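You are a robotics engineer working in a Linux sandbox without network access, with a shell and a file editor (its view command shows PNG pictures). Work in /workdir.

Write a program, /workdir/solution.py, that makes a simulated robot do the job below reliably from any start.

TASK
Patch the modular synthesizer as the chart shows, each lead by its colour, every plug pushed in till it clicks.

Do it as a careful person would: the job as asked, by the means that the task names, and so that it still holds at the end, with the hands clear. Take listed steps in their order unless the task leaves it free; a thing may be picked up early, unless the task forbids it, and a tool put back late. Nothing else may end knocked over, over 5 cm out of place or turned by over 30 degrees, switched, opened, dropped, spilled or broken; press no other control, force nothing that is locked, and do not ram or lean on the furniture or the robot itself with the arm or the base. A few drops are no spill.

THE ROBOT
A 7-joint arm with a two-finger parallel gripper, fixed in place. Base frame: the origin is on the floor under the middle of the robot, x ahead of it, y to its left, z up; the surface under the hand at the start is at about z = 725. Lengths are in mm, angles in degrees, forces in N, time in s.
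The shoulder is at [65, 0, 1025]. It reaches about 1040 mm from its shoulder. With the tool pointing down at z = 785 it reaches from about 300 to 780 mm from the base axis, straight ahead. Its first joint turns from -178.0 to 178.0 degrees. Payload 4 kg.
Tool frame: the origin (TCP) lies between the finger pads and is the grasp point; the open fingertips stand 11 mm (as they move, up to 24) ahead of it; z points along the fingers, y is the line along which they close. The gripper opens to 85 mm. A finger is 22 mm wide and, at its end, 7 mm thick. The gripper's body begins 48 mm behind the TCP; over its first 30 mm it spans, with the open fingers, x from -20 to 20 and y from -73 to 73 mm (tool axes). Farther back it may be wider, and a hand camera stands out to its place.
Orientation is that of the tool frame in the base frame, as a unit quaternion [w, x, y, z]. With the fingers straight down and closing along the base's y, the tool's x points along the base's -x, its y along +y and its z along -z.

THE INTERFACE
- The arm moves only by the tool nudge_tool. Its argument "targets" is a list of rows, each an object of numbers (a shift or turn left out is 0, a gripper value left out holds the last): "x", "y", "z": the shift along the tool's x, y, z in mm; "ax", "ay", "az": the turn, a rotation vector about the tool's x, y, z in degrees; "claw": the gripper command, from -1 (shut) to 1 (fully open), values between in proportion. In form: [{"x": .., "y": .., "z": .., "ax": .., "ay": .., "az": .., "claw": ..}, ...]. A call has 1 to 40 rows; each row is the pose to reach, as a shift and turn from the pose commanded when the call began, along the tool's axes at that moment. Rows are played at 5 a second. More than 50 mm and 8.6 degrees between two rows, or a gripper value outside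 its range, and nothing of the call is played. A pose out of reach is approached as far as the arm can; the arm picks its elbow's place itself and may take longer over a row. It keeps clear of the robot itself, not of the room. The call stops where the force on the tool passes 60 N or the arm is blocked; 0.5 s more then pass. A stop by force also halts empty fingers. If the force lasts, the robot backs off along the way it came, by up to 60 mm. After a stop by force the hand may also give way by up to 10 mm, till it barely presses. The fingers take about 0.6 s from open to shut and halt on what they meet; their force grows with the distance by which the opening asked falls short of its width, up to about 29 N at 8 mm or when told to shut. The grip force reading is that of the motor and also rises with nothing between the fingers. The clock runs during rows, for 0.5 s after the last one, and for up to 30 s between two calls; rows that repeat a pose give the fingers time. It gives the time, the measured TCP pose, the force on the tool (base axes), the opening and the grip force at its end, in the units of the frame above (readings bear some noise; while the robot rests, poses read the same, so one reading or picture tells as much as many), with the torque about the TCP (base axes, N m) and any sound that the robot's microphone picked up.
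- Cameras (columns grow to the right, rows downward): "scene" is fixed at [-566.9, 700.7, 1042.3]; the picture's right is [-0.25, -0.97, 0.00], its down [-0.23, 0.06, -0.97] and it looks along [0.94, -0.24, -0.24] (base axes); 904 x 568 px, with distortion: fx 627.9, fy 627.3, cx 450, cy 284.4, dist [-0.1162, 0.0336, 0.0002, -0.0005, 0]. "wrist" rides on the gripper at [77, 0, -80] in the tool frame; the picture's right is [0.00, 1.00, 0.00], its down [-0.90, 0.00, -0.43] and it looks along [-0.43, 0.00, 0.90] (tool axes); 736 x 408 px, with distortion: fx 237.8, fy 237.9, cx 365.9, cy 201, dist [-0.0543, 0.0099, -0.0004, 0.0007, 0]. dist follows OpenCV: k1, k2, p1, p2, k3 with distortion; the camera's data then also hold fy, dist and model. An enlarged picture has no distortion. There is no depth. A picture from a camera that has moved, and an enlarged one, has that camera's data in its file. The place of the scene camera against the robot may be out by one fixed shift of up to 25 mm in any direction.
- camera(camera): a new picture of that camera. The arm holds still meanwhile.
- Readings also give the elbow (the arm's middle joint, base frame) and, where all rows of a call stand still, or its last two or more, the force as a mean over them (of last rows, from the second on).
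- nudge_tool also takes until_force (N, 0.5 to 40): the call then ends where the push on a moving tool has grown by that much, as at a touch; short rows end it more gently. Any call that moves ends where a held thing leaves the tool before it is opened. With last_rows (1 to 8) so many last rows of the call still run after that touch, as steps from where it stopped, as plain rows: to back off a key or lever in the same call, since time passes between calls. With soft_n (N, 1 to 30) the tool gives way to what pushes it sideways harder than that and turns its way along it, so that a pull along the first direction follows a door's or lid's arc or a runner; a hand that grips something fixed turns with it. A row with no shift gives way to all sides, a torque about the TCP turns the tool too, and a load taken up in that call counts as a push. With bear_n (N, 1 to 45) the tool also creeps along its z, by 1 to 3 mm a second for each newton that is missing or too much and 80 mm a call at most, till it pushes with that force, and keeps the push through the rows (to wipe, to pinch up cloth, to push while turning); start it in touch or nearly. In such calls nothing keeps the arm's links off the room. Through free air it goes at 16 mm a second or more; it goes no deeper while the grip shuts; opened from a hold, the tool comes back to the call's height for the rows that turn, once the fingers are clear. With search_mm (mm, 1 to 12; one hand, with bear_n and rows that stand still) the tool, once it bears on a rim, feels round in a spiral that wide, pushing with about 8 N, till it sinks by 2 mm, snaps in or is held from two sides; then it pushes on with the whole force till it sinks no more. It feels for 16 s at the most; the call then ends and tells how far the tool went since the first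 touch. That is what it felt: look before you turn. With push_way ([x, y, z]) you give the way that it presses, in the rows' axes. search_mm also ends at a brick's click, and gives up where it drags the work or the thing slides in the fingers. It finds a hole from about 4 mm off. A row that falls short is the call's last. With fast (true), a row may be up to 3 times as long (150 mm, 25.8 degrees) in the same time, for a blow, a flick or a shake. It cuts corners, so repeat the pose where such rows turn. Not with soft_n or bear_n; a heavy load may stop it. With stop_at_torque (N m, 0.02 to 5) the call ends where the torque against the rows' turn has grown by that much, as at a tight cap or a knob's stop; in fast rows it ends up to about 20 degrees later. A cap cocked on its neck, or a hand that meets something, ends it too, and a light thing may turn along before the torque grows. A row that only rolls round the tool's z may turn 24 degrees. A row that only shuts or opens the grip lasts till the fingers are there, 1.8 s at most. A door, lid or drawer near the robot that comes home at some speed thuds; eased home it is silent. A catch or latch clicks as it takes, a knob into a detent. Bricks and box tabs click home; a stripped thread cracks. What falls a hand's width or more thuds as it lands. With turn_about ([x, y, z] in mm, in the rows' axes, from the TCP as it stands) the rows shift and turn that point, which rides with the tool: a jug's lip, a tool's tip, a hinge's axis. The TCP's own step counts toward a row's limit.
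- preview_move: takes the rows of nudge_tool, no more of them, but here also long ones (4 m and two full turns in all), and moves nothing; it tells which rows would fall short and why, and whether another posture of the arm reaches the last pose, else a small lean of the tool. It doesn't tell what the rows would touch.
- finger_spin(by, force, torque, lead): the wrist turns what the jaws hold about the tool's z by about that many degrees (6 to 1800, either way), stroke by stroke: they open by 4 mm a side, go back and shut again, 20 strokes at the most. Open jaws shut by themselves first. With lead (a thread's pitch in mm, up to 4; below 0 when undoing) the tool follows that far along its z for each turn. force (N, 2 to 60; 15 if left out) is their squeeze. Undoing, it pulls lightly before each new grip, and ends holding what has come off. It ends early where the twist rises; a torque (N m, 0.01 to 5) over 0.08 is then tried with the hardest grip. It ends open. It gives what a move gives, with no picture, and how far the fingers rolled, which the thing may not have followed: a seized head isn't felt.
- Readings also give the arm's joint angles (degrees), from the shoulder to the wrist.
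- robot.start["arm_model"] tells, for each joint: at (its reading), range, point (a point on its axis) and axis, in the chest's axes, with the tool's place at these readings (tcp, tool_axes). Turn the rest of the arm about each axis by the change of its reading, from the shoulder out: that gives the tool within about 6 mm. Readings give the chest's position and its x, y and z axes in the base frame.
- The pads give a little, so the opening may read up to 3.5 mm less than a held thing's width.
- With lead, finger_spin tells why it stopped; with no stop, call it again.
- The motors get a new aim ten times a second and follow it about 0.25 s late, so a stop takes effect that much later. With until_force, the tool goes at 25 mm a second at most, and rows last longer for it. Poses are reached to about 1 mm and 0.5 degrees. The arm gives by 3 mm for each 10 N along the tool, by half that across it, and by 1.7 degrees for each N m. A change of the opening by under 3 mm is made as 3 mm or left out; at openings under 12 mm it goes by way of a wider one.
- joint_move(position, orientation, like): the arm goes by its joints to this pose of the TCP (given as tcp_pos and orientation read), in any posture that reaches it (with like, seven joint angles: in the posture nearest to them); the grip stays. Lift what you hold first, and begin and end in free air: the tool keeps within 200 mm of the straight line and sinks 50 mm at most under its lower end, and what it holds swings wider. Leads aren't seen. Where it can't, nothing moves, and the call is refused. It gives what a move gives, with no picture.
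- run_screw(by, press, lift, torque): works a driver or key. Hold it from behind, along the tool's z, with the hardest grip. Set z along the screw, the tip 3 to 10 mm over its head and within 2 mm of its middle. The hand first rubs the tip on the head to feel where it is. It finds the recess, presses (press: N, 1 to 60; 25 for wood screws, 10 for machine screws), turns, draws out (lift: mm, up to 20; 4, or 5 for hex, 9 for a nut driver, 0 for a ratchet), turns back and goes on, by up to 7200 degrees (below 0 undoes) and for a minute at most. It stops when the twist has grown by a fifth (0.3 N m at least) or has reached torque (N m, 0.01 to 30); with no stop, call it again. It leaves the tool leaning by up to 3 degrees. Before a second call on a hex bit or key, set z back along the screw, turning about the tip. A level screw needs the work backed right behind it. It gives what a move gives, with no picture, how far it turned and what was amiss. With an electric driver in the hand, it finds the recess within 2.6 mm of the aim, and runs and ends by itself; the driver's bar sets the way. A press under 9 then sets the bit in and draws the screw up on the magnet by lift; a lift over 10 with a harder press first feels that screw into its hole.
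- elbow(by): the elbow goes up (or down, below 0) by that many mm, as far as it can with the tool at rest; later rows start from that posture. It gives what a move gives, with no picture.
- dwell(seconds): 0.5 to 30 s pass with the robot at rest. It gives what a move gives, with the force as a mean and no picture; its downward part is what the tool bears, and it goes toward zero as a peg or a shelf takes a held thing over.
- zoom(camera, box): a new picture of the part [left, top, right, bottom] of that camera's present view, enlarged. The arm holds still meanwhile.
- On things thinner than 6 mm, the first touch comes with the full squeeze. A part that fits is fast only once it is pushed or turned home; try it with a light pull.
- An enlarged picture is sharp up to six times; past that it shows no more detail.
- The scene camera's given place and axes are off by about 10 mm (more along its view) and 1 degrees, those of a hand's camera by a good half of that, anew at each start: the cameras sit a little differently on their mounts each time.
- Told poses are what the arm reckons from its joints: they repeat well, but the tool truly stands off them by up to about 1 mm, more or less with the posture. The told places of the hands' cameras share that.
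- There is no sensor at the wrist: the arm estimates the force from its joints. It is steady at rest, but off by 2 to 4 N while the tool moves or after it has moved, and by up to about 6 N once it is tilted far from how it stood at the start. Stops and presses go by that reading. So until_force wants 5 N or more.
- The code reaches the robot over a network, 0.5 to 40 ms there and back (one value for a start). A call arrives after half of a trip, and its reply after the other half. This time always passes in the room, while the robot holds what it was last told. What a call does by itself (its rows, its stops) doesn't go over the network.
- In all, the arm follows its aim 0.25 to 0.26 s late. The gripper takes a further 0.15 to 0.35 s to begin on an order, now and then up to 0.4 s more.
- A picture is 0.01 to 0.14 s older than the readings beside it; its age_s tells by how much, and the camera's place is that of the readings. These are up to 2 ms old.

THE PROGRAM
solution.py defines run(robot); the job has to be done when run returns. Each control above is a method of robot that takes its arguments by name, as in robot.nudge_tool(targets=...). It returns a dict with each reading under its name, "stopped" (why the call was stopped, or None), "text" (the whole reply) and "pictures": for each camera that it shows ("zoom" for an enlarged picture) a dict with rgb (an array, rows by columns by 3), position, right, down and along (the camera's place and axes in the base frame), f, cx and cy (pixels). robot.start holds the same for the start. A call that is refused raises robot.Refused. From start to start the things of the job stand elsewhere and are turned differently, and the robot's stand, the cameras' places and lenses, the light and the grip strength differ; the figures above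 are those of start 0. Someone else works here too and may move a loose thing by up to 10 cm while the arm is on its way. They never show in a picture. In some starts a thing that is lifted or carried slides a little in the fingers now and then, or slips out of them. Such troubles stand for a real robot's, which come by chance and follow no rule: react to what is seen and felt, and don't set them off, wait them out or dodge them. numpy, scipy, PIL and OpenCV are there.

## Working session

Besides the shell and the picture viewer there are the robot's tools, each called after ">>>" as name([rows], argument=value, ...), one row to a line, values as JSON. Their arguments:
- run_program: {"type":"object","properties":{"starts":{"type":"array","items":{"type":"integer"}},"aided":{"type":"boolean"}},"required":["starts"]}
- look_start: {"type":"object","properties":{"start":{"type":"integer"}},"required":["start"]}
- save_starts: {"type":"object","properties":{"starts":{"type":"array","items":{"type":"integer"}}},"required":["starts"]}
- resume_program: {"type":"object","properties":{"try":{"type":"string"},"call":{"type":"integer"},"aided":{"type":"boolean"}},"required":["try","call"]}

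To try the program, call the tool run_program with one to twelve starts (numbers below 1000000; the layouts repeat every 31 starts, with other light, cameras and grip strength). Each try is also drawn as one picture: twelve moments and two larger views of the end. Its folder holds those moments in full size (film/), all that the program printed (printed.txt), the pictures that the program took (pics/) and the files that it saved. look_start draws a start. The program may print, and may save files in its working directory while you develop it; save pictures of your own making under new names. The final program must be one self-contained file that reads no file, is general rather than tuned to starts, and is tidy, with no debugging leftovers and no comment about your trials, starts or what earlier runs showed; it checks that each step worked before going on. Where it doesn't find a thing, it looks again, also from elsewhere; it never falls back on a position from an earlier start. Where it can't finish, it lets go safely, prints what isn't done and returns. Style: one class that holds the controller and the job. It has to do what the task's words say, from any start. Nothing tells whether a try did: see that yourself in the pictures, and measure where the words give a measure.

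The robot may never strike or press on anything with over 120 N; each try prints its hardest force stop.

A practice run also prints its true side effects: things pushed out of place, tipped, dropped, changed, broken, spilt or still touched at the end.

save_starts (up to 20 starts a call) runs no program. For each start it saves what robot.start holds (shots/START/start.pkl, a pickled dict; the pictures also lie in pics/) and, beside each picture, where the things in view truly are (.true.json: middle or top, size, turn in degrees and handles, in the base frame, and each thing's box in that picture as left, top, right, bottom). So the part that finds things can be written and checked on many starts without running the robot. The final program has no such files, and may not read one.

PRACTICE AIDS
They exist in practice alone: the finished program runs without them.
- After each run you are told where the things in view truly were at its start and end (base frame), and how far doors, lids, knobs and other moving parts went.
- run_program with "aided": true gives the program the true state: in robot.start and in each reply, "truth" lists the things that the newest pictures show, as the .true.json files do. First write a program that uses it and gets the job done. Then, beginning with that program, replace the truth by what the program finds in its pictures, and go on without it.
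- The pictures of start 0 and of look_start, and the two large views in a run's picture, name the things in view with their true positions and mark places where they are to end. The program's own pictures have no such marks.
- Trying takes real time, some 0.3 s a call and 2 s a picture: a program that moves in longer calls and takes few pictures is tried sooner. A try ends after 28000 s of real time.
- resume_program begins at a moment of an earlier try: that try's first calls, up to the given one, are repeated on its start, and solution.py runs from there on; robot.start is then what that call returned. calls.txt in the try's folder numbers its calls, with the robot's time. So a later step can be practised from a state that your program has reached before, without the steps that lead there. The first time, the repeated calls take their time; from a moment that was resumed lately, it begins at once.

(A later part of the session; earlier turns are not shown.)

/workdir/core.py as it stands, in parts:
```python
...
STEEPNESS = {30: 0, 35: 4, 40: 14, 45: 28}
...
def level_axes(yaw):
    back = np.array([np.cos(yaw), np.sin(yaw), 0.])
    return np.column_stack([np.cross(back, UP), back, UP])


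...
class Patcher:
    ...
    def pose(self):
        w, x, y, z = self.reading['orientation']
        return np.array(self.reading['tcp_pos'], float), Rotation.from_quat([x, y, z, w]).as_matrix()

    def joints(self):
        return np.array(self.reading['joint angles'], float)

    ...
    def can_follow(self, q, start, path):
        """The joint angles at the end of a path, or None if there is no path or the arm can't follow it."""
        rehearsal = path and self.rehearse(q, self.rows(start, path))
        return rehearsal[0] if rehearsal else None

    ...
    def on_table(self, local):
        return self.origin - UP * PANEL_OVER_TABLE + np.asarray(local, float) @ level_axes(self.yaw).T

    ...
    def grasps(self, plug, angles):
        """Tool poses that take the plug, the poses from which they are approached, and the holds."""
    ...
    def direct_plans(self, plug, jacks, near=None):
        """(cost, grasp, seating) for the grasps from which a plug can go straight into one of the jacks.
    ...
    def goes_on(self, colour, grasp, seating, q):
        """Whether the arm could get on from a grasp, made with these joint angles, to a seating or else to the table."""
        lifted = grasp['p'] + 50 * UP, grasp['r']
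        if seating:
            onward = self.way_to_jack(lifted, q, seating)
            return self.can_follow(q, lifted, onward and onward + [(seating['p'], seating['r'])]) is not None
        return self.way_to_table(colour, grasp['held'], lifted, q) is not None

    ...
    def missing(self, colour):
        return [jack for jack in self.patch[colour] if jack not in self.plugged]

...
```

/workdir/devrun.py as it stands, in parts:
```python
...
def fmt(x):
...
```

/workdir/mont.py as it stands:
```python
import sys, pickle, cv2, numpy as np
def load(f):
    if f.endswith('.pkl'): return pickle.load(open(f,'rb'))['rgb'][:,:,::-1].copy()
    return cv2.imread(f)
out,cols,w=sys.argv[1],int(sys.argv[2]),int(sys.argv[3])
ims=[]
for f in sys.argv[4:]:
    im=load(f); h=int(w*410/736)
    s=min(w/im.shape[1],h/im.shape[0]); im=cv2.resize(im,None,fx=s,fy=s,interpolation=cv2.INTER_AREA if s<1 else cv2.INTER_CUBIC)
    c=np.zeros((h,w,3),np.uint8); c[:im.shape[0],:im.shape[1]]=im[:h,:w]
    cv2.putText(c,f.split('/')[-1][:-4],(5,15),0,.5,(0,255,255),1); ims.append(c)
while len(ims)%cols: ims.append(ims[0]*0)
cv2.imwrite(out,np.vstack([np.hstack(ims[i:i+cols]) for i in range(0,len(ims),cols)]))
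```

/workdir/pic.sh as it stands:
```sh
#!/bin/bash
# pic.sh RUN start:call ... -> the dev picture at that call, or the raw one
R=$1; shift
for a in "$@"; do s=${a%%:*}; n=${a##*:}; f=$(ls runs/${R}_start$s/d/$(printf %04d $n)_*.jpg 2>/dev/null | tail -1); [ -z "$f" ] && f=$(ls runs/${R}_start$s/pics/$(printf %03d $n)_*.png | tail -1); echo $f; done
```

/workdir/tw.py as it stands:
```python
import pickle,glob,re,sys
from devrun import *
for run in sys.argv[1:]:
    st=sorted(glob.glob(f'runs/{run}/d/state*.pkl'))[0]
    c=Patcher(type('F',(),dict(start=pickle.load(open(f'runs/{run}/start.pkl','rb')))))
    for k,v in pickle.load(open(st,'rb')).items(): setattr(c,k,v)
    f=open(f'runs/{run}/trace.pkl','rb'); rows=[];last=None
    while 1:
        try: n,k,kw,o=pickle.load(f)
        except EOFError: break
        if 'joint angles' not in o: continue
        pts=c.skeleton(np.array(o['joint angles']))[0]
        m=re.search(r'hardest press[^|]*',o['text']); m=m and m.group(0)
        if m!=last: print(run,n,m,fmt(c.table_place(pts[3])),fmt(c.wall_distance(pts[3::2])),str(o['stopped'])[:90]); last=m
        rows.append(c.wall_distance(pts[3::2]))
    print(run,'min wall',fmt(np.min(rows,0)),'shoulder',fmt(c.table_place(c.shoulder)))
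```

View /workdir/m.jpg

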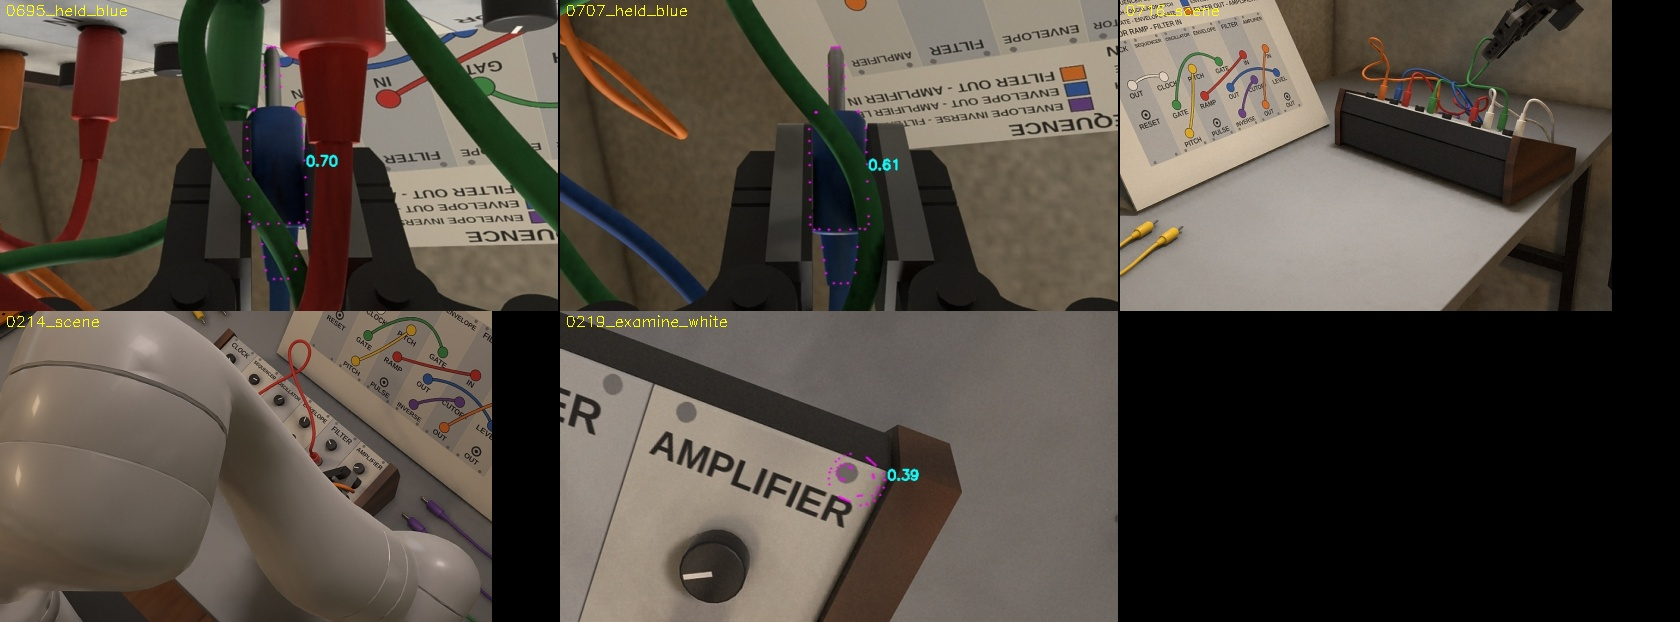

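```bash
cd /workdir; ls runs/016_start2/pics | awk -F_ '$1>=200 && $1<=226' | grep png | tr '\n' ' '; ls runs/016_start2/film; python mont.py m.jpg 2 800 runs/016_start2/d/0217_survey_white.jpg runs/016_start2/film/$(ls runs/016_start2/film | sed -n 5p) runs/016_start2/d/0204_held_orange.jpg runs/016_start2/d/0214_scene.jpg
```

```text
206_zoom.png 209_wrist.png 210_zoom.png 216_zoom.png 219_zoom.png 222_zoom.png 00_0s.png
01_52s.png
02_100s.png
03_146s.png
04_231s.png
05_360s.png
06_553s.png
07_722s.png
08_896s.png
09_1049s.png
10_1292s.png
11_1546s.png[ WARN:0@0.044] global loadsave.cpp:275 findDecoder imread_('runs/016_start2/d/0204_held_orange.jpg'): can't open/read file: check file path/integrity
Traceback (most recent call last):
  File "/workdir/mont.py", line 9, in <module>
    s=min(w/im.shape[1],h/im.shape[0]); im=cv2.resize(im,None,fx=s,fy=s,interpolation=cv2.INTER_AREA if s<1 else cv2.INTER_CUBIC)
            ^^^^^^^^
AttributeError: 'NoneType' object has no attribute 'shape'
```

View /workdir/m.jpg

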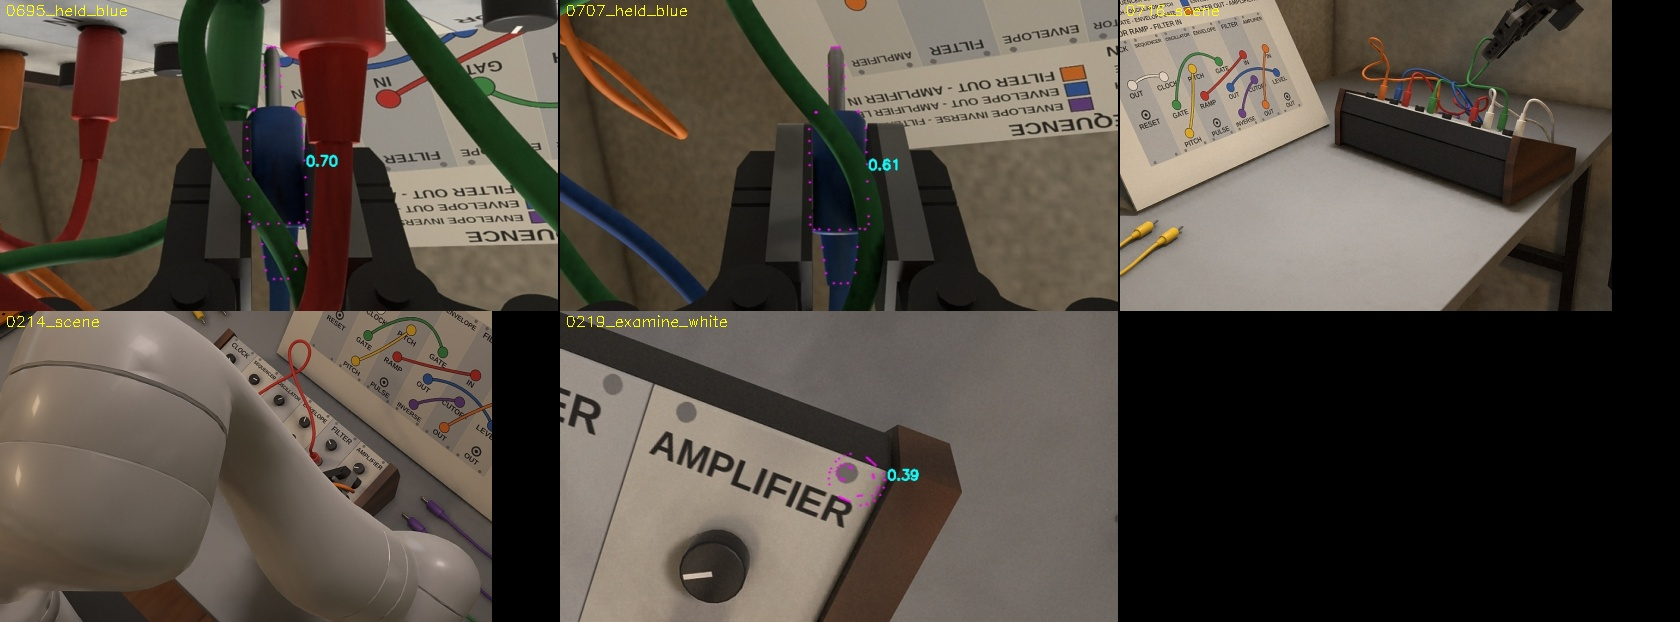

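```bash
cd /workdir; ls runs/016_start2/d | grep -E "^02[0-2].*jpg" | tr '\n' ' '; python mont.py m.jpg 2 740 runs/016_start2/pics/209_wrist.png runs/016_start2/d/$(ls runs/016_start2/d | grep -E "^020.*held.*jpg" | tail -1)
```

```text
0203_held_orange.jpg 0214_scene.jpg 0217_survey_white.jpg 0218_examine_white.jpg 0219_examine_white.jpg 0220_examine_white.jpg 0221_examine_white.jpg 0222_examine_white.jpg 0223_examine_white.jpg 
```

View /workdir/m.jpg

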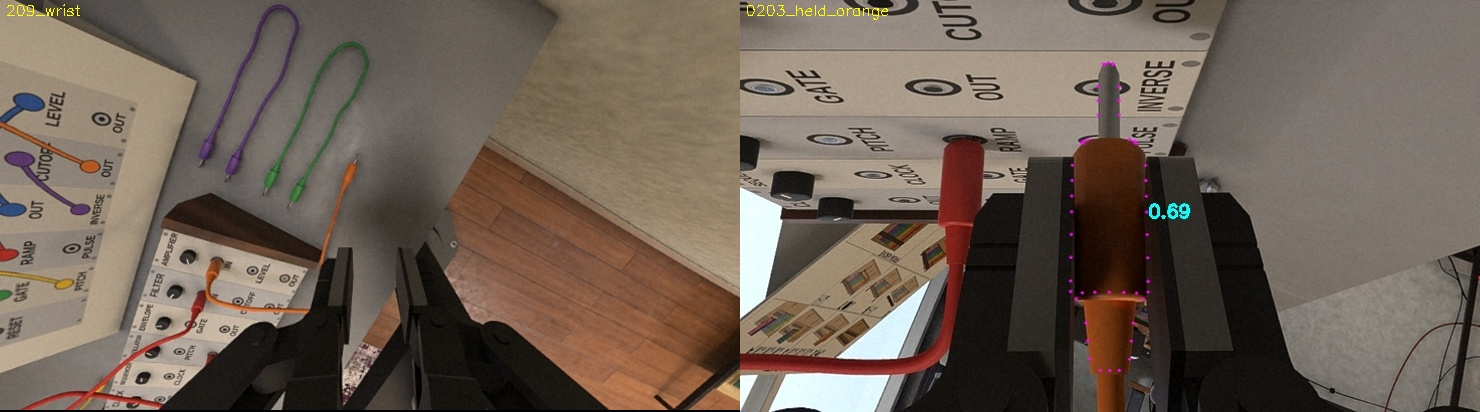

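View /workdir/runs/016_start2/d/0217_survey_white.jpg

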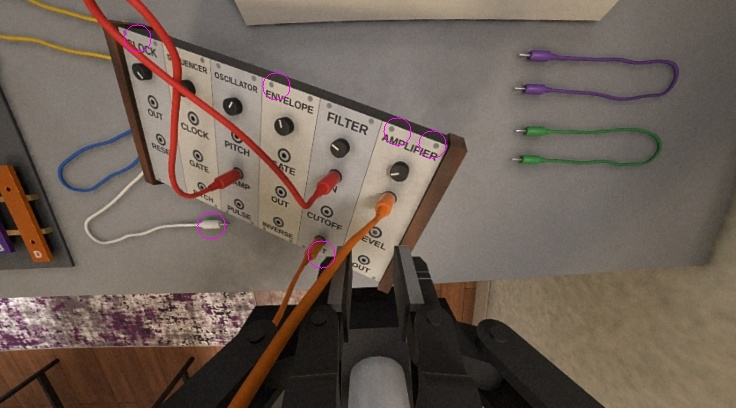

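```bash
cd /workdir; ./sum.sh 016_start1 016_start3 016_start6 | cut -c1-130
```

```text
## 016_start1
34 red1 t41: s2 P90 sh12 RG sk30
61 red1 t70: s1 P90 sk90*3 sh17
92 red1 t104: s1 P90 sk90*3 sh17
123 red1 t137: s1 P90 sk90*3 sh12 RG sk30 sh12 >21 t p*4 OK
176 red2 t198: s0*3 s1 c s0*5 CAB P65 pin !pop RG-
245 red2 t276: s1 CAB P90 pin RG sk30 sh12 >40 t*5 NOENT >40 t*5 NOENT RG sk45 sh12 RG sk45 sh12
375 red2 t430: y*4 s1 c P75 sh12 RG sk40 sh12 y >40 t*5 NOENT >40 t*5 NOENT x*2
496 ora1 t567: s2 P90 sh12 RG sk30
520 ora1 t596: s2 P90 sh12 RG STOP sk40
547 ora1 t630: s2 c P35 sh12 >42 t p*3 OK
583 ora2 t675: s1 c P30 sk30 sh0
608 ora2 t699: s1 c P30
623 ora2 t714: s1 c P40
639 ora2 t733: s1 c s1 c s1 c s0 s1 c x*2 CAB P115 pin laid-
704 whi1 t806: s2 P105 sh12 RG sk30 sh12 >00 t p*3 OK
750 whi2 t867: s1 c P60 sh12 RG sk30 sk40*2 sh12 >10 t p*5 OK
806 gre1 t938: s2 P45 sh12 >11 t p*2 OK
837 gre2 t975: s1 c P30 sh12 >30 t p*3 OK
872 blu1 t1018: s2 P40 sh12 >31 t p*5 OK
906 blu2 t1060: s1 c P30 sh12 >51 t p*3 OK
947 pur1 t1115: s2 c P45 sh12 >41 t p*3 OK
984 pur2 t1164: s0*2 s1 CAB P115 pin RG sk35 sh4 RG- y
1031 pur2 t1220: s1 P105 sh12 RG sk35 sk45*2 sh12 RG sk30*3 sh12 x >32 t p*6 OK
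1098 yel1 t1304: s2 P40 sh12 >12 t p*3 OK
1130 yel2 t1345: s1 P105 sh12 RG sk30 sh4 RG- y
1162 yel2 t1386: s1 P35 sh12 >20 t p*3 OK y REPAIR >11 R p*6 R p*7 R p*7 R p*7
## 016_start3
37 gre1 t45: s2 c P45 sh12 >30 t p*3 OK
70 gre2 t84: s1 P105 sh12 RG sk30 sh12 >11 t p*3 OK
114 red1 t146: s2 P40 sh12 >21 t p*3 OK
146 red2 t189: s0*9 CAB P65 pin RG sk30 sh12 >40 t p*3 OK
220 ora1 t283: s2 P90 sh12 RG sk90 sh12 RG sk90 sh12 RG STOP sk35
270 ora1 t346: s1 c P30 sh12 >50 t p*3 OK
310 ora2 t392: s0*3 s1 P35 sh12 >42 t p*3 OK
363 blu1 t451: s2 P90 sh12 laid-
386 blu1 t481: s1 P40 sk40*3 sh0 y
414 blu1 t509: s2 y c P40 sk40 sh7 RG sk75 sh12 RG sk30 sh7 RG-
468 blu1 t573: s2 P30 sh12 >51 t p*3 OK
500 blu2 t609: s0*2 s1 c P30 sk30
533 blu2 t643: s1 c P30 sh12 >31 t p*4 OK
566 whi1 t683: s2 P90 sh12 RG sk30 sh12 >00 t p*3 OK
609 whi2 t738: s1 P105 sh12 RG sk30 sk35 sh12 >10 t p*4 R p*3 OK
663 pur1 t813: s2 P45 sh12 >32 t p*2 OK
701 pur2 t861: s1 c P75 sh12 RG sk75 sh0
733 pur2 t898: s1 P90 sh0
749 pur2 t913: s1 P120 sh0
765 pur2 t928: s1 c x*2 y x CAB P115 nopin
794 pur2 t956: s1 c P90 sh0
814 pur2 t978: s1 P60 sh0
830 yel1 t993: s1 c x*9 P45 sh0
861 yel1 t1019: s2 y c P45 sh0
882 yel1 t1045: s2 y c x*7 P105 sh2 STOP laid-
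916 yel1 t1088: s0 s2 c P75 sh12 RG sk30*2 sh12 >20 t p*3 OK
976 yel2 t1161: s1 c P30 sh12 >12 t p*2 R p*6 R*2 p*5 R UNCLICKED y REPAIR >12 R
1061 pur2 t1273: s0*4 s1 c P105 sk120*2 sh0
1098 pur2 t1311: s1 c CAB P90 pin RG-
1129 pur2 t1354: s1 P105 sh12 x laid-
1150 pur2 t1380: s1 P75 sh12 x laid-
1172 pur2 t1408: s1 P-75 sh12 RG sk-75 sh12 RG sk-75 sh0
1211 pur2 t1462: s1 P90 sh12 RG sk35 sh0 x
## 016_start6
37 ora1 t48: s2 c P30 sh12 >42 t p*3 OK
71 ora2 t88: s0*6 s1 c s0*2 y x CAB x P65 pin RG-
170 ora2 t177: s1 c P30 sh12 !pop >50 t*5 NOENT >50 t*5 NOENT laid-
261 ora2 t265: s1 P90 sh12 RG sk30 y
286 ora2 t295: s1 c P105 sh12 RG sk90 sh12 RG sk90 sh12 RG sk30 sh12 y >50 t*5 NOENT >50 t*5 NOENT x*2
436 ora2 t459: s1 c x P-75 sh12 !thud RG sk-75 sh12 RG sk-75 sh12 RG sk-75 sh12
495 ora2 t530: s1 P90 sh12 RG sk90 sh12 RG sk30 sh12 >50 t p*5 OK
551 red1 t603: s2 P30 sh12 >21 t p*3 OK
587 red2 t654: s1 c P35 sh12 >40 t p*3 OK
622 whi1 t698: s2 c x*14 CAB P90 pin RG sk30 sh12 >00 t p*3 OK
688 whi2 t767: s1 c y CAB P65 pin y laid-
723 whi2 t825: y*10 UNW s0 s1 c s1 c P30 mv P75 mv STOP*2 y*2
779 whi2 t885: s1 c P30 mv y*2
803 whi2 t905: s1 c CAB STOP*6 P-90 nopin
840 whi2 t949: s1 c s1 c P35
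869 whi2 t979: s0 s1 c y P35 sk35
904 gre1 t1026: y*2 s1 P45 sk45 sh12 !thud RG sk30 sh12 y >30 t*5 NOENT y*2 >30 t*5 NOENT RG sk30*3 sh12 RG sk30*3 sh12 y
1059 gre1 t1205: s1 P45 sh12 >11 t*5 NOENT >11 t*5 NOENT y laid-
1149 gre1 t1301: y*10 UNW s2 c P90 sk90 sh12 RG sk30 sk35 sh12 >11 t*5 NOENT >11 t*5 NOENT RG sk35 sh12 >11 t*5 NOENT >30 t*5 NOEN
```

```bash
cd /workdir; ./sum.sh 016_start8 016_start11 | cut -c1-130 | awk '!/s0\*8$/'; ./sum.sh 016_start{4,5,14,15,21} | grep -vE "s[12] (c )?P[34][05] sh12 >.. t p\*?[0-9]? OK|s[12] (c )?P[0-9]+ sh12 RG sk[34][05] sh12 >.. t p\*?[0-9]? OK" | cut -c1-130
```

```text
## 016_start8
44 whi1 t47: s2 P35 sh12 >00 t p*5 R p*3 OK
87 whi2 t101: s1 P105 sh12 RG sk30 sh12 >10 t*2 p*3 OK
137 red1 t168: s2 P40 sh12 >21 t p*3 OK
170 red2 t206: s1 P45 sh12 RG sk30 sh12 >40 t p*3 OK
214 ora1 t261: s2 P90 sh12 RG sk90
240 ora1 t287: s2 c P60 sk60
266 ora1 t316: s1 P120 sk120 sh12 RG sk105 sh12 RG sk75 sh12 RG sk75 sh0
326 ora1 t384: s1 P90
349 ora1 t401: s1 P60 sh12 RG sk40 sh0 y
381 ora1 t430: s2 P90 sh12 RG sk45 sh0 y*4
409 ora1 t456: s1 P120 sh12 RG sk90 sh0
441 gre1 t486: s2 c P90 sh12 !thud,_thud,_thud RG sk30 sh12 STOP >11 t*2 p*3 OK
494 gre2 t548: s1 c P35 sh12 >30 t*3 p*3 OK
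539 blu1 t598: s2 P75 sh12 RG sk30 sh12 >51 t p*3 OK
582 blu2 t650: s0 s1 CAB P65 pin RG sk30*2 sh12 >31 t*2 p*4 OK
645 yel1 t730: s2 P90 sh12 RG sk30 sh12 >20 t p*3 OK
688 yel2 t783: s1 c P35 sh12 RG sk30 sh12 >12 t p*3 OK
737 pur1 t849: s2 c x P75 sh12 RG sk45 sh12 >32 t p*3 OK
789 pur2 t913: s0*2 s1 P90 sh12 RG sk35 sh0
823 pur2 t955: s1 c P105 sh12 RG sk30*2 sh12 >41 t p*3 OK
890 ora1 t1045: s0 s1 c s1 c s0*2 s2 c*2 s0*2 s2 c*2 s0
982 ora1 t1122: s2 c*2 s0*4 s1 c s0*3
1057 ora1 t1183: s1 c s0*2 s1 c s1 c s0*3
1123 ora1 t1235: s1 c s0*4 s2 c*2 s2 c*2 s0*2
1204 ora1 t1305: s0*5 s1 c s1 c s0
1267 ora1 t1362: s1 c s0*5 s1 c s0
1331 ora1 t1413: s0*6 s1 c s0
1409 ora1 t1488: s1 c s2 c*2 s0 s1 c s0*5 s1 c
## 016_start11
35 red1 t46: s2 P35 sh12 >21 t p*3 OK
68 red2 t84: s1 c P75 sh12 RG sk30 sh12 RG sk30 sh12 >40 t p*4 OK y
128 ora1 t166: s2 P30 sh12 >42 t p*3 OK
162 ora2 t206: s1 P40 sh12 x >50 t p*6 R p*4 OK !pop
206 yel1 t266: s2 P105 sh12 RG sk30 sh12 >12 t p*4 OK
251 yel2 t326: s1 P105 sh11 RG sk30 sh0
279 yel2 t359: s1 x*5 CAB P115 nopin
310 yel2 t392: s1 c x*2 CAB P65 nopin
340 yel2 t428: s1 P105 sh11 RG sk40
365 yel2 t455: s1 P40 sh12 >20 t p*4 OK
400 gre1 t499: s2 P45 sh12 >11 t p*4 OK
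432 gre2 t538: s1 c P75 sh12 RG sk30 sh12 RG sk30*2 sk45 sh12 x laid-
488 gre2 t616: !pop s1 c CAB
505 gre2 t630: s1 c CAB P65 pin RG-
540 gre2 t681: s1 c P35 sh12 RG sk30 sh12 >30 t p*3 OK
590 whi1 t744: s2 P90 sh12 RG sk30 sh12 >00 t p*4 OK y
634 whi2 t796: s1 c P35 sh12 >10 t p*3 OK y*2
667 pur1 t834: s2 P90 sh12 RG sk30 sh12 RG sk30 sh12 >32 t p*3 OK
723 pur2 t904: s1 c P120 sh12 RG sk45 sh12 RG sk35 sh12 RG sk30*3 sh11
790 pur2 t986: s1 c P35 sh12 RG sk30 sh0
828 pur2 t1035: s1 c P35 sh12 >41 t p*3 OK
867 blu1 t1085: s2 P75 sh12 laid-
890 blu1 t1113: s1 P30 sh12 >51 t p*3 OK
920 blu2 t1148: s1 c P30 sh12 >31 t p*5 OK
972 red2 t1207: s1 c s1 c s0 s1 c s0 s1 c s1 c s1 c s1 c CAB
1039 red2 t1273: s1 c s0 s1 c s1 c s0*2 s1 c s1 c s1 c CAB
1109 red2 t1344: s0 s1 c s0 s1 c s0 s1 c s1 c s1 c s1 c s1 c CAB
1186 red2 t1422: s1 c s1 c s1 c s1 c s0*2 s1 c s1 c s1 c CAB
1258 red2 t1496: s0 s1 c s0 s1 c s0 s1 c s1 c s1 c s0 s1 c CAB
## 016_start4
76 ora2 t89: s1 c CAB P90 pin RG-
151 whi1 t184: s2 P35 sh12 RG sk30 sh12 >00 t*2 p*4 OK
200 whi2 t242: s1 c x*4 P75 mv sk75 sh6 RG sk30*3 sh10 RG sk35 sk45*2 sh6 RG sk35 y
273 whi2 t320: s1 P90 sh12 RG sk30 sh11 RG sk30 sk40*2 sh12 y >10 t p*4 OK
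333 gre1 t396: s2 c P90 sh12 RG sk90 sh12 RG sk90 sh12 RG sk75 sh12
525 pur1 t626: s2 P90 sh12 RG sk90 sh12 RG sk35 sh12 y >41 t p*3 OK
584 pur2 t702: s0 s1 c P35 sh12 RG sk45*2
620 pur2 t742: s1 c P75 sh12 RG sk45*2 sh0
653 pur2 t778: s1 c P105 sh12 RG sk35 sh0
733 yel1 t891: s1 P90 sh0
794 yel2 t971: s1 P105 sh12 RG sk90 sh0
822 yel2 t1004: s1 c s1 x*10 UNW CAB P65 pin RG sk90 sh2 RG-
944 red2 t1150: s1 c P75 sh12 RG sk30*2 sh12 >21 t p*3 OK y x y
## 016_start5
69 ora2 t88: s1 c x CAB P65 nopin
97 ora2 t121: s0 s1 x*2 y CAB P90 pin RG sk45 sh0 y
143 ora2 t168: s1 P35 sk35*3 sh12 RG sk30 sk35 sh12 RG sk30*2 sh12 RG sk30 sh12 >50 t p*3 OK y*2
257 red2 t296: s1 P35 mv sh0
490 gre2 t584: s0 s1 c P30 sh12 x*4 >11 t p*3 OK
## 016_start14
33 gre1 t37: s2 c P90 sh12 RG sk30*2 sh12 >30 t p*4 OK
117 whi1 t143: s2 P35 sh12 >10 t p*5 R p*2 OK
156 whi2 t196: s1 c x*18 CAB P115 pin RG-
206 whi2 t248: s1 c CAB P90 nopin
231 whi2 t278: s0 s1 c CAB P90 pin RG sk75*2 sh12 RG sk30 sk35 sh12 y RG sk30 sh12 >00 t p*4 OK
414 blu1 t502: s2 P90 sh12 laid-
469 blu2 t567: s1 c P75 sh12 RG sk90 sh12 RG sk90*2 sh12 RG sk30*2 sk35
528 blu2 t640: s1 P90 sh12 RG sk30*2 sk45 y
557 blu2 t671: y*10 UNW STOP s1 P40 sh12 x*4 >31 t p*4 OK
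596 pur1 t722: s2 c P90 sh12 RG sk90 sh12 RG sk35 sh12 >41 t p*3 OK
652 pur2 t789: s1 c P90 sh12 RG sk40*2 sh12 y RG sk60*2 sh12 RG sk75 sh12
716 pur2 t864: y*10 UNW s1 P90 sh12 RG sk35 sh12 x >32 t p*3 OK
884 red2 t1082: s1 c P30 sh12 x*2 >21 t p*2 OK
## 016_start15
71 gre2 t80: s1 c P35 sh12 >30 t p*5 R p*2 OK
148 red2 t180: s1 c P90 sh1
169 red2 t209: s1 P105 sh12 RG sk30 sh0
199 red2 t251: s1 c P75 sh12 RG sk30 sh0
300 whi2 t383: s1 P90 sh12 RG sk90 sh12 RG sk30
334 whi2 t418: s1 P35 sh12 y RG sk45 sk30 sh12 RG sk60 sh12 RG sk60 sh3
402 whi2 t508: y*6 s1 y*10 UNW c P30 sh12 >10 t p*4 OK
439 ora1 t563: s1 c s0 s1 c s0 s1 P105 sk105*3 sh12 RG sk30 sh12 >42 t p*3 OK
545 ora2 t670: s1 c P75 sh12 RG sk35 sh4 RG-
587 ora2 t729: s1 c P90 sh12 RG sk90 sh0
619 ora2 t768: s1 P120 sh12 RG sk30 sh0 y
783 blu2 t963: s1 c P75 sh12 RG sk30*2 sk45
867 yel1 t1072: s2 P75 sh12 RG sk30 sk40 sh12 >20 t p*3 OK
964 pur2 t1179: s1 c P75 sh12 RG sk30 sh12 >41 t*2 p*3 OK x*2
## 016_start21
113 whi1 t137: s2 P35 sh12 >00 t p*5 R p*3 OK
219 ora2 t276: s1 c P90 sh12 RG sk35 sk45 sh12 RG sk30 sh12 >50 t p*3 OK
285 pur1 t366: s2 P90 sh12 RG sk90
313 pur1 t400: s1 P120 sk120 sh0
372 pur2 t467: y*10 UNW s1 c CAB x*10
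402 pur2 t503: s1 CAB P115 pin RG sk30*2
437 pur2 t560: s1 c P90 sh12 RG sk30 sh0
468 pur2 t602: s1 c P120 sh12 RG sk90 sh0
499 gre1 t638: s1 P45
519 gre1 t661: s1 P90 sk90*3 sh15
612 yel1 t771: s0*2 s2 P75 sh12 RG sk30 sh12 >20 t p*4 R p*3 OK
817 pur2 t1035: s1 P90 sh12 RG sk30*2 sh12 >41 t p*4 OK y*5 x y*3
```

```bash
cd /workdir; cat > ev.py <<'P'
import sys,re,glob
# ev.py RUN pattern-of-event-sequence : list events
def events(run):
    out=[]
    for f in sorted(glob.glob(f'/workdir/runs/{run}_start*/log.txt')):
        s=f.split('start')[1].split('/')[0]
        L=[l.split() for l in open(f) if len(l.split())>1 and l[0].isdigit()]
        out.append((s,L))
    return out
P
python - <<'P'
from ev import *
import collections
res=collections.defaultdict(list)
for s,L in events('016'):
    for i,w in enumerate(L):
        if w[1]=='REGRIP' and w[2]=='(None':
            seq=[]
            for x in L[i+1:]:
                if x[1] in('=====','shut'): seq.append(x); break
                seq.append(x)
            sk=[x for x in seq if x[1]=='skimmed']; st=[x for x in seq if x[1]=='straddling']
            end=seq[-1]
            if not sk: k='noplan'
            elif abs(int(sk[0][2]))>45: k='indirect'
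            elif not st: k='skimfail'
            elif end[1]=='=====': k='movedfail'
            elif float(end[2])<9: k='sh0'
            else: k='ok'
            res[k].append(f"{s}:{(st[0] if st else w)[0]}")
            if k=='skimfail': print(s,' '.join(sk[0]),'|',' '.join(' '.join(x[1:]) for x in seq if x[1] in('move','preview'))[:130])
for k,v in res.items(): print(k,len(v),' '.join(v) if k!='ok' else '')
P
```

```text
1 56 skimmed 30 [10.7 5.5 15.6] [0.2 0.2 2.4] | move ended stopped in row 5: the force on the tool changed by as much as was asked; the commanded pos 128.06 [0.2 0.2 2.4] [61 47 
1 516 skimmed 30 [-17.9 4.1 2.4] [0.40 1.30 -0.90] | 
1 542 skimmed 40 [-1.8 0.4 1.0] [1.0 -1.5 -2.7] | move ended stopped in row 10: the arm was blocked (upper arm on something outside); the commanded pos 15.68 [1.0 -1.5 -2.7] [-72 7
10 89 skimmed 35 [-16.0 4.8 2.1] [-1.00 1.00 -0.20] | 
10 448 skimmed 30 [-6.7 10.2 7.9] [0.50 -0.30 -0.30] | 
10 542 skimmed 30 [-2.3 1.9 13.3] [3.6 1.8 3.1] | move ended stopped in row 10: the force on the tool changed by as much as was asked; the commanded po 49.24 [3.6 1.8 3.1] [118 77 
11 361 skimmed 40 [-1.6 9.4 10.6] [-1.40 0.90 1.10] | move ended stopped in row 9: the force on the tool changed by as much as was asked; the commanded pos 65.64 [-1.40 0.90 1.10] [32 
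15 330 skimmed 30 [-17.0 -0.2 4.2] [1.8 0.4 0.0] | 
2 736 skimmed 30 [8.6 3.7 14.4] [-1.8 -0.2 -0.3] | move ended stopped in row 4: the force on the tool changed by as much as was asked; the commanded pos 115.35 [-1.8 -0.2 -0.3] [66 
3 265 skimmed 35 [-0.1 -0.6 1.5] [-0.90 0.00 0.50] | move ended stopped in row 12: the arm was blocked; the commanded pose is now the measured one 9.29 [-0.90 0.00 0.50] [-26 81 -60 1
6 282 skimmed 30 [0.6 1.7 7.3] [-0.4 2.1 4.0] | move ended stopped in row 12: the force on the tool changed by as much as was asked; the commanded po 9.63 [-0.4 2.1 4.0] [21 62 3
skimfail 11 1:53 1:515 1:539 10:88 10:447 10:539 11:358 15:329 2:733 3:262 6:279
ok 85 
sh0 17 1:1152 10:252 11:273 11:822 15:193 15:226 15:572 15:641 2:172 21:462 3:458 3:1233 4:645 4:680 8:376 8:405 8:817
indirect 38 10:155 10:166 10:177 14:496 14:507 14:622 14:692 14:706 15:322 15:382 15:393 15:614 2:992 2:1003 2:1014 21:306 21:494 3:244 3:255 3:728 3:1195 3:1206 4:359 4:370 4:381 4:551 4:817 6:313 6:324 6:463 6:474 6:485 6:517 8:233 8:298 8:309 8:321 8:436
movedfail 4 14:521 14:550 15:810 4:616
```

```bash
cd /workdir; python mont.py m.jpg 4 400 $(./pic.sh 016 1:1152 10:252 11:273 11:822 15:193 15:226 15:572 15:641 2:172 21:462 3:458 3:1233 4:645 4:680 8:376 8:817); python tw.py 016_start{1,3,4,6,8,14,21} | grep -E "blocked|min wall" | grep -v "^stopped" | cut -c1-200; grep -h "was blocked" runs/016_start*/log.txt | sed 's/; the commanded[^0-9]*/ /' | cut -c1-150
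```

```text
016_start1 min wall [5.4 73.0 262.5] shoulder [114.3 -511.6 300.3]
016_start3 min wall [22.5 65.3 246.2] shoulder [78.4 -538.1 300.0]
016_start4 min wall [6.7 115.9 195.5] shoulder [69.5 -466.1 300.1]
016_start6 min wall [179.7 118.2 216.3] shoulder [-50.8 -510.5 300.1]
016_start8 min wall [26.3 110.2 217.0] shoulder [183.4 -416.0 299.9]
016_start14 min wall [-6.7 93.2 218.6] shoulder [101.2 -448.3 299.6]
016_start21 min wall [93.0 64.2 246.1] shoulder [26.6 -490.6 300.1]
542    move ended stopped in row 10: the arm was blocked (upper arm on something outside) 15.68 [1.0 -1.5 -2.7] [-72 73 -56 105 20 38 95]
785    move ended stopped in row 6: the arm was blocked 412.51 [3.5 1.0 -14.8] [25 66 -18 34 12 95 63]
265    move ended stopped in row 12: the arm was blocked 9.29 [-0.90 0.00 0.50] [-26 81 -60 112 -23 -21 102]
470    move ended stopped in row 3: the arm was blocked 38.36 [-1.00 -1.40 -0.20] [-10 81 -50 79 13 84 129]
```

View /workdir/m.jpg

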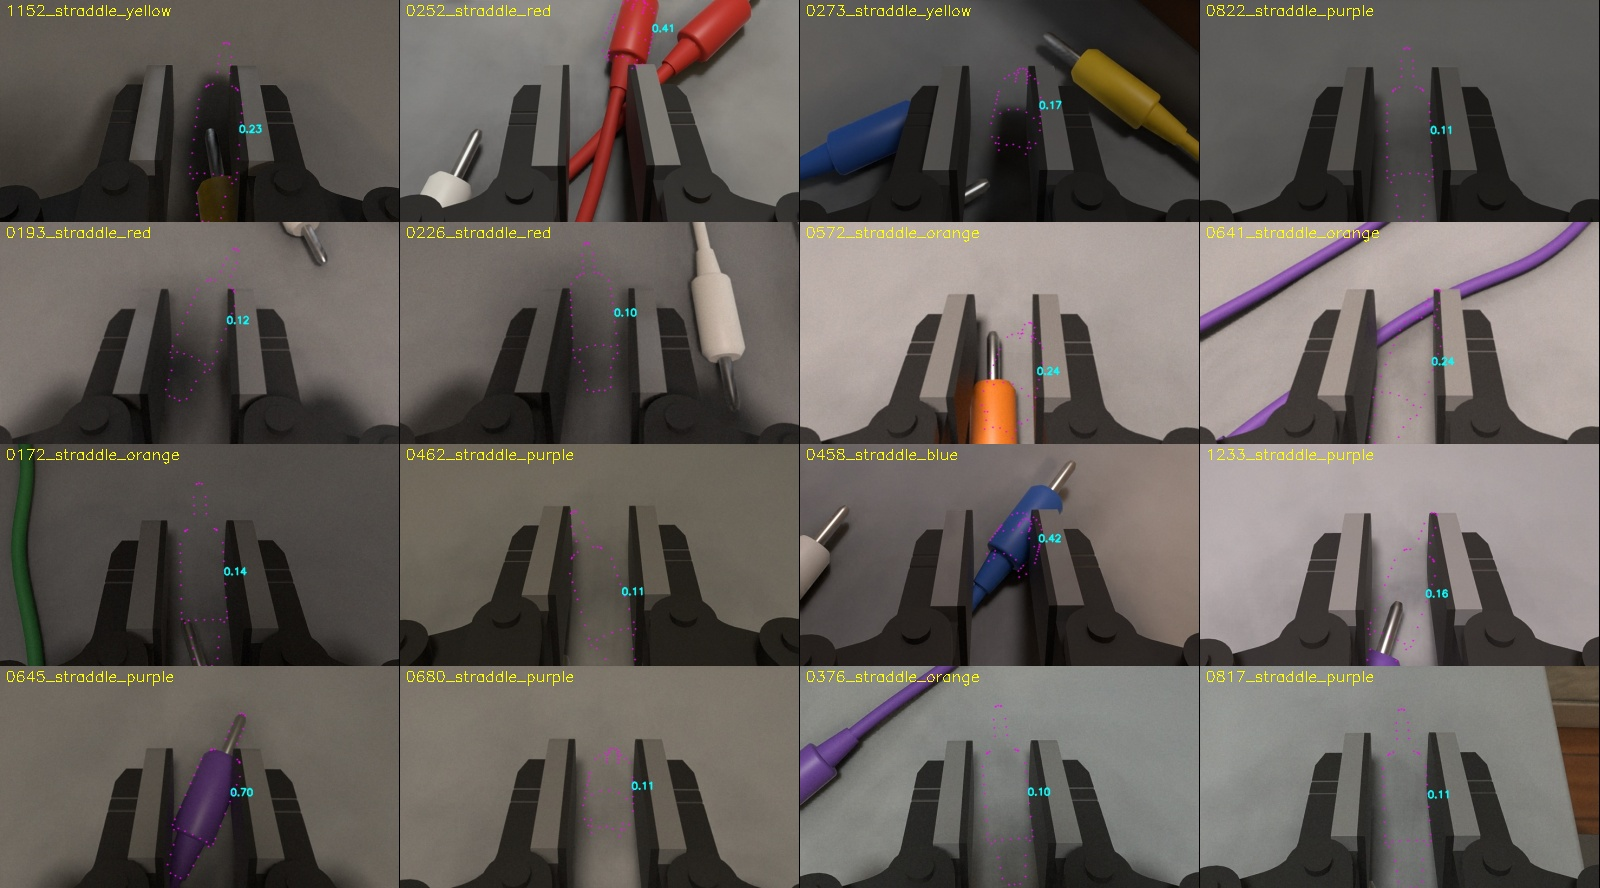

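```bash
cd /workdir; cat > at.py <<'P'
import pickle,glob,re,sys
from devrun import *
def trace(run):
    f=open(f'runs/{run}/trace.pkl','rb'); out=[]
    while 1:
        try: out.append(pickle.load(f))
        except EOFError: return out
def at(run,n,verbose=False):
    c=Patcher(type('F',(),dict(start=pickle.load(open(f'runs/{run}/start.pkl','rb')),Refused=Exception)))
    fs=sorted(glob.glob(f'runs/{run}/d/state*.pkl'),key=lambda f:int(f.split('state')[1][:-4]))
    st=[f for f in fs if int(f.split('state')[1][:-4])<=n] or fs[:1]
    for k,v in pickle.load(open(st[-1],'rb')).items(): setattr(c,k,v)
    c.reading=[o for m,k,kw,o in trace(run) if m<=n and 'joint angles' in o][-1]; c.aim=c.pose()
    ov=[f for f in sorted(glob.glob(f'runs/{run}/d/*survey*.pkl')) if int(f.split('/')[-1][:4])<=n]
    if ov: c.overview=pickle.load(open(ov[-1],'rb'))['view']
    c.colour=[l.split()[2] for l in open(f'runs/{run}/log.txt') if ' ===== ' in l and int(l.split()[0])<=n][-1:]
    c.colour=c.colour and c.colour[0]
    if verbose: c.note=lambda *w: print(*[fmt(x) for x in w])
    return c
def line(run,n,key):
    l=[l for l in open(f'runs/{run}/log.txt') if l.split()[:2]==[str(n),key]][0]
    return [np.array([float(x) for x in g.split()]) for g in re.findall(r'\[([^\]]*)\]',l)]
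P
cat > t7.py <<'P'
from at import *
for a in sys.argv[1:]:
    s,n=a.split(':'); run='016_start'+s
    n=max(int(l.split()[0]) for l in open(f'runs/{run}/log.txt') if ' REGRIP ' in l and int(l.split()[0])<=int(n))
    c=at(run,n); m,w=line(run,n,'REGRIP'); plug=dict(middle=c.on_table(m),way=level_axes(c.yaw)@w)
    pv=[(k,o['text'][:60]) for m_,k,kw,o in trace(run) if n<m_<n+9 and k=='preview_move' and 'short' in o['text']]
    jacks=c.missing(c.colour); plans=c.direct_plans(plug,jacks,c.aim[1][:,1]); out=[]
    for cost,g,se in plans[:12:3]:
        q=c.can_follow(c.joints(),c.aim,[(g['p'],g['r'])])
        out.append('F' if q is None else 'ok' if c.goes_on(c.colour,g,se,q) else 'G')
    print(a,c.colour,fmt(m),fmt(w),fmt(c.joints()),len(c.grasps(plug,STEEPNESS)),len(plans),out,plans and fmt(plans[0][1]['q']),len(pv))
P
python t7.py 10:155 14:496 14:622 14:692 15:322 15:382 15:614 21:306 21:494 3:244 3:728 3:1195 4:359 4:551 4:817 6:313 6:463 6:517 8:233 8:298 8:436; grep -h "preview" runs/016_start*/log.txt | sed -E 's/^[0-9]+ +preview [0-9]+//; s/[0-9.]+/N/g' | cut -c1-170 | sort | uniq -c | sort -rn | head -8
```

```text
10:155 orange [95.7 -125.2 6.0] [-0.86 0.52 0.00] [34 46 12 116 -74 40 -33] 48 0 [] [] 0
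14:496 blue [0.4 -149.9 6.0] [-0.99 0.15 0.00] [25 39 -22 136 -16 3 94] 40 12 ['F', 'F', 'F', 'F'] [3 64 0 128 110 -55 13] 0
14:622 purple [291.0 103.7 6.0] [-0.11 0.99 0.00] [17 54 -5 76 6 50 21] 48 12 ['F', 'F', 'F', 'F'] [1 59 0 121 44 -55 1] 0
14:692 purple [320.8 -100.1 6.0] [0.99 -0.15 0.00] [64 59 31 118 -132 -28 30] 42 12 ['G', 'G', 'G', 'G'] [46 59 0 115 -109 -57 6] 0
15:322 white [-319.5 -75.6 6.0] [-0.95 0.31 0.00] [63 53 -33 93 38 45 8] 44 12 ['G', 'G', 'G', 'G'] [51 63 -0 124 65 -63 8] 0
15:382 white [-191.8 -150.5 6.0] [-1.00 0.05 0.00] [32 63 7 121 104 -65 6] 44 12 ['G', 'G', 'G', 'G'] [28 63 0 121 106 -59 4] 0
15:614 orange [320.1 -100.6 6.0] [0.98 0.20 0.00] [13 50 12 88 -13 43 -26] 44 12 ['G', 'G', 'G', 'G'] [36 63 0 122 -64 -62 -5] 0
21:306 purple [257.7 -0.2 6.0] [-0.23 0.97 0.00] [14 51 -14 85 15 45 27] 48 12 ['G', 'G', 'G', 'G'] [-7 63 0 119 67 -61 2] 0
21:494 purple [255.9 -100.2 6.0] [0.98 0.22 0.00] [-0 59 -9 77 -11 69 -30] 30 12 ['G', 'G', 'G', 'G'] [53 59 0 126 -80 -56 -6] 0
3:244 orange [223.4 -50.4 6.0] [-0.47 0.88 0.00] [43 49 20 94 -22 41 63] 48 12 ['F', 'G', 'F', 'F'] [-3 63 0 119 77 -60 2] 0
3:728 purple [222.6 -50.8 6.0] [0.29 0.96 0.00] [33 42 3 112 -10 11 8] 13 0 [] [] 0
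3:1195 purple [192.2 -149.8 6.0] [0.98 0.21 0.00] [33 40 -12 121 56 26 55] 44 0 [] [] 0
4:359 green [223.6 -0.9 6.0] [-0.54 0.84 0.00] [38 48 21 98 -26 39 73] 48 12 ['F', 'F', 'F', 'F'] [-11 63 -0 116 88 -60 -2] 0
4:551 purple [255.7 49.3 6.0] [-0.30 0.96 0.00] [24 51 1 84 0 44 37] 48 12 ['F', 'G', 'F', 'F'] [-5 63 0 119 65 -61 2] 0
4:817 yellow [-256.3 -99.8 6.0] [-0.97 0.23 0.00] [80 55 -17 80 24 62 13] 25 12 ['G', 'G', 'G', 'G'] [54 60 -0 130 60 -60 10] 0
6:313 orange [256.8 -124.8 6.0] [0.97 0.24 0.00] [13 49 4 89 -11 48 -32] 42 12 ['G', 'G', 'G', 'G'] [50 63 0 122 -77 -61 -5] 0
6:463 orange [320.3 -75.1 6.0] [0.83 -0.55 0.00] [22 54 11 80 9 47 83] 42 0 [] [] 0
6:517 orange [255.6 -99.9 6.0] [0.98 0.20 0.00] [21 49 15 94 -18 39 -27] 31 12 ['G', 'G', 'G', 'G'] [44 63 0 121 -72 -61 -4] 0
8:233 orange [192.7 -101.2 6.0] [-0.98 0.18 0.00] [36 34 -3 131 6 15 76] 18 12 ['F', 'F', 'F', 'F'] [2 56 7 120 123 -57 -1] 0
8:298 orange [127.3 -150.2 6.0] [-1.00 -0.02 0.00] [74 42 -7 127 45 39 9] 44 12 ['F', 'F', 'F', 'F'] [10 64 13 120 123 -67 11] 0
8:436 orange [255.4 75.0 6.0] [-0.32 0.95 0.00] [37 67 -4 56 13 86 15] 35 12 ['F', 'F', 'F', 'F'] [9 66 6 135 49 -77 13] 0
     25  would fall short: row N, N, N, N (row N: joint N, N at its end (N is at the shoulder); short by N mm and N degrees; another posture of the arm reaches the last pose)
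     12  would fall short: row N (row N: joint N at its end (N is at the shoulder); short by N mm and N degrees; another posture of the arm reaches the last pose)
     11  would fall short: row N, N, N, N, N, N, N (row N: joint N, N at its end (N is at the shoulder); short by N mm and N degrees; another posture of the arm reaches the last 
     11  would fall short: row N (row N: joint N, N at its end (N is at the shoulder); short by N mm and N degrees; another posture of the arm reaches the last pose)
     10  would fall short: row N, N, N, N, N, N (row N: joint N at its end (N is at the shoulder); short by N mm and N degrees; another posture of the arm reaches the last pose)
      8  would fall short: row N, N, N, N, N, N, N, N (row N: joint N, N at its end (N is at the shoulder); short by N mm and N degrees; another posture of the arm reaches the la
      8  would fall short: row N, N, N, N, N, N (row N: joint N, N at its end (N is at the shoulder); short by N mm and N degrees; another posture of the arm reaches the last pos
      7  would fall short: row N, N, N, N, N, N, N, N, N (row N: joint N, N at its end (N is at the shoulder); short by N mm and N degrees; another posture of the arm reaches the
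```

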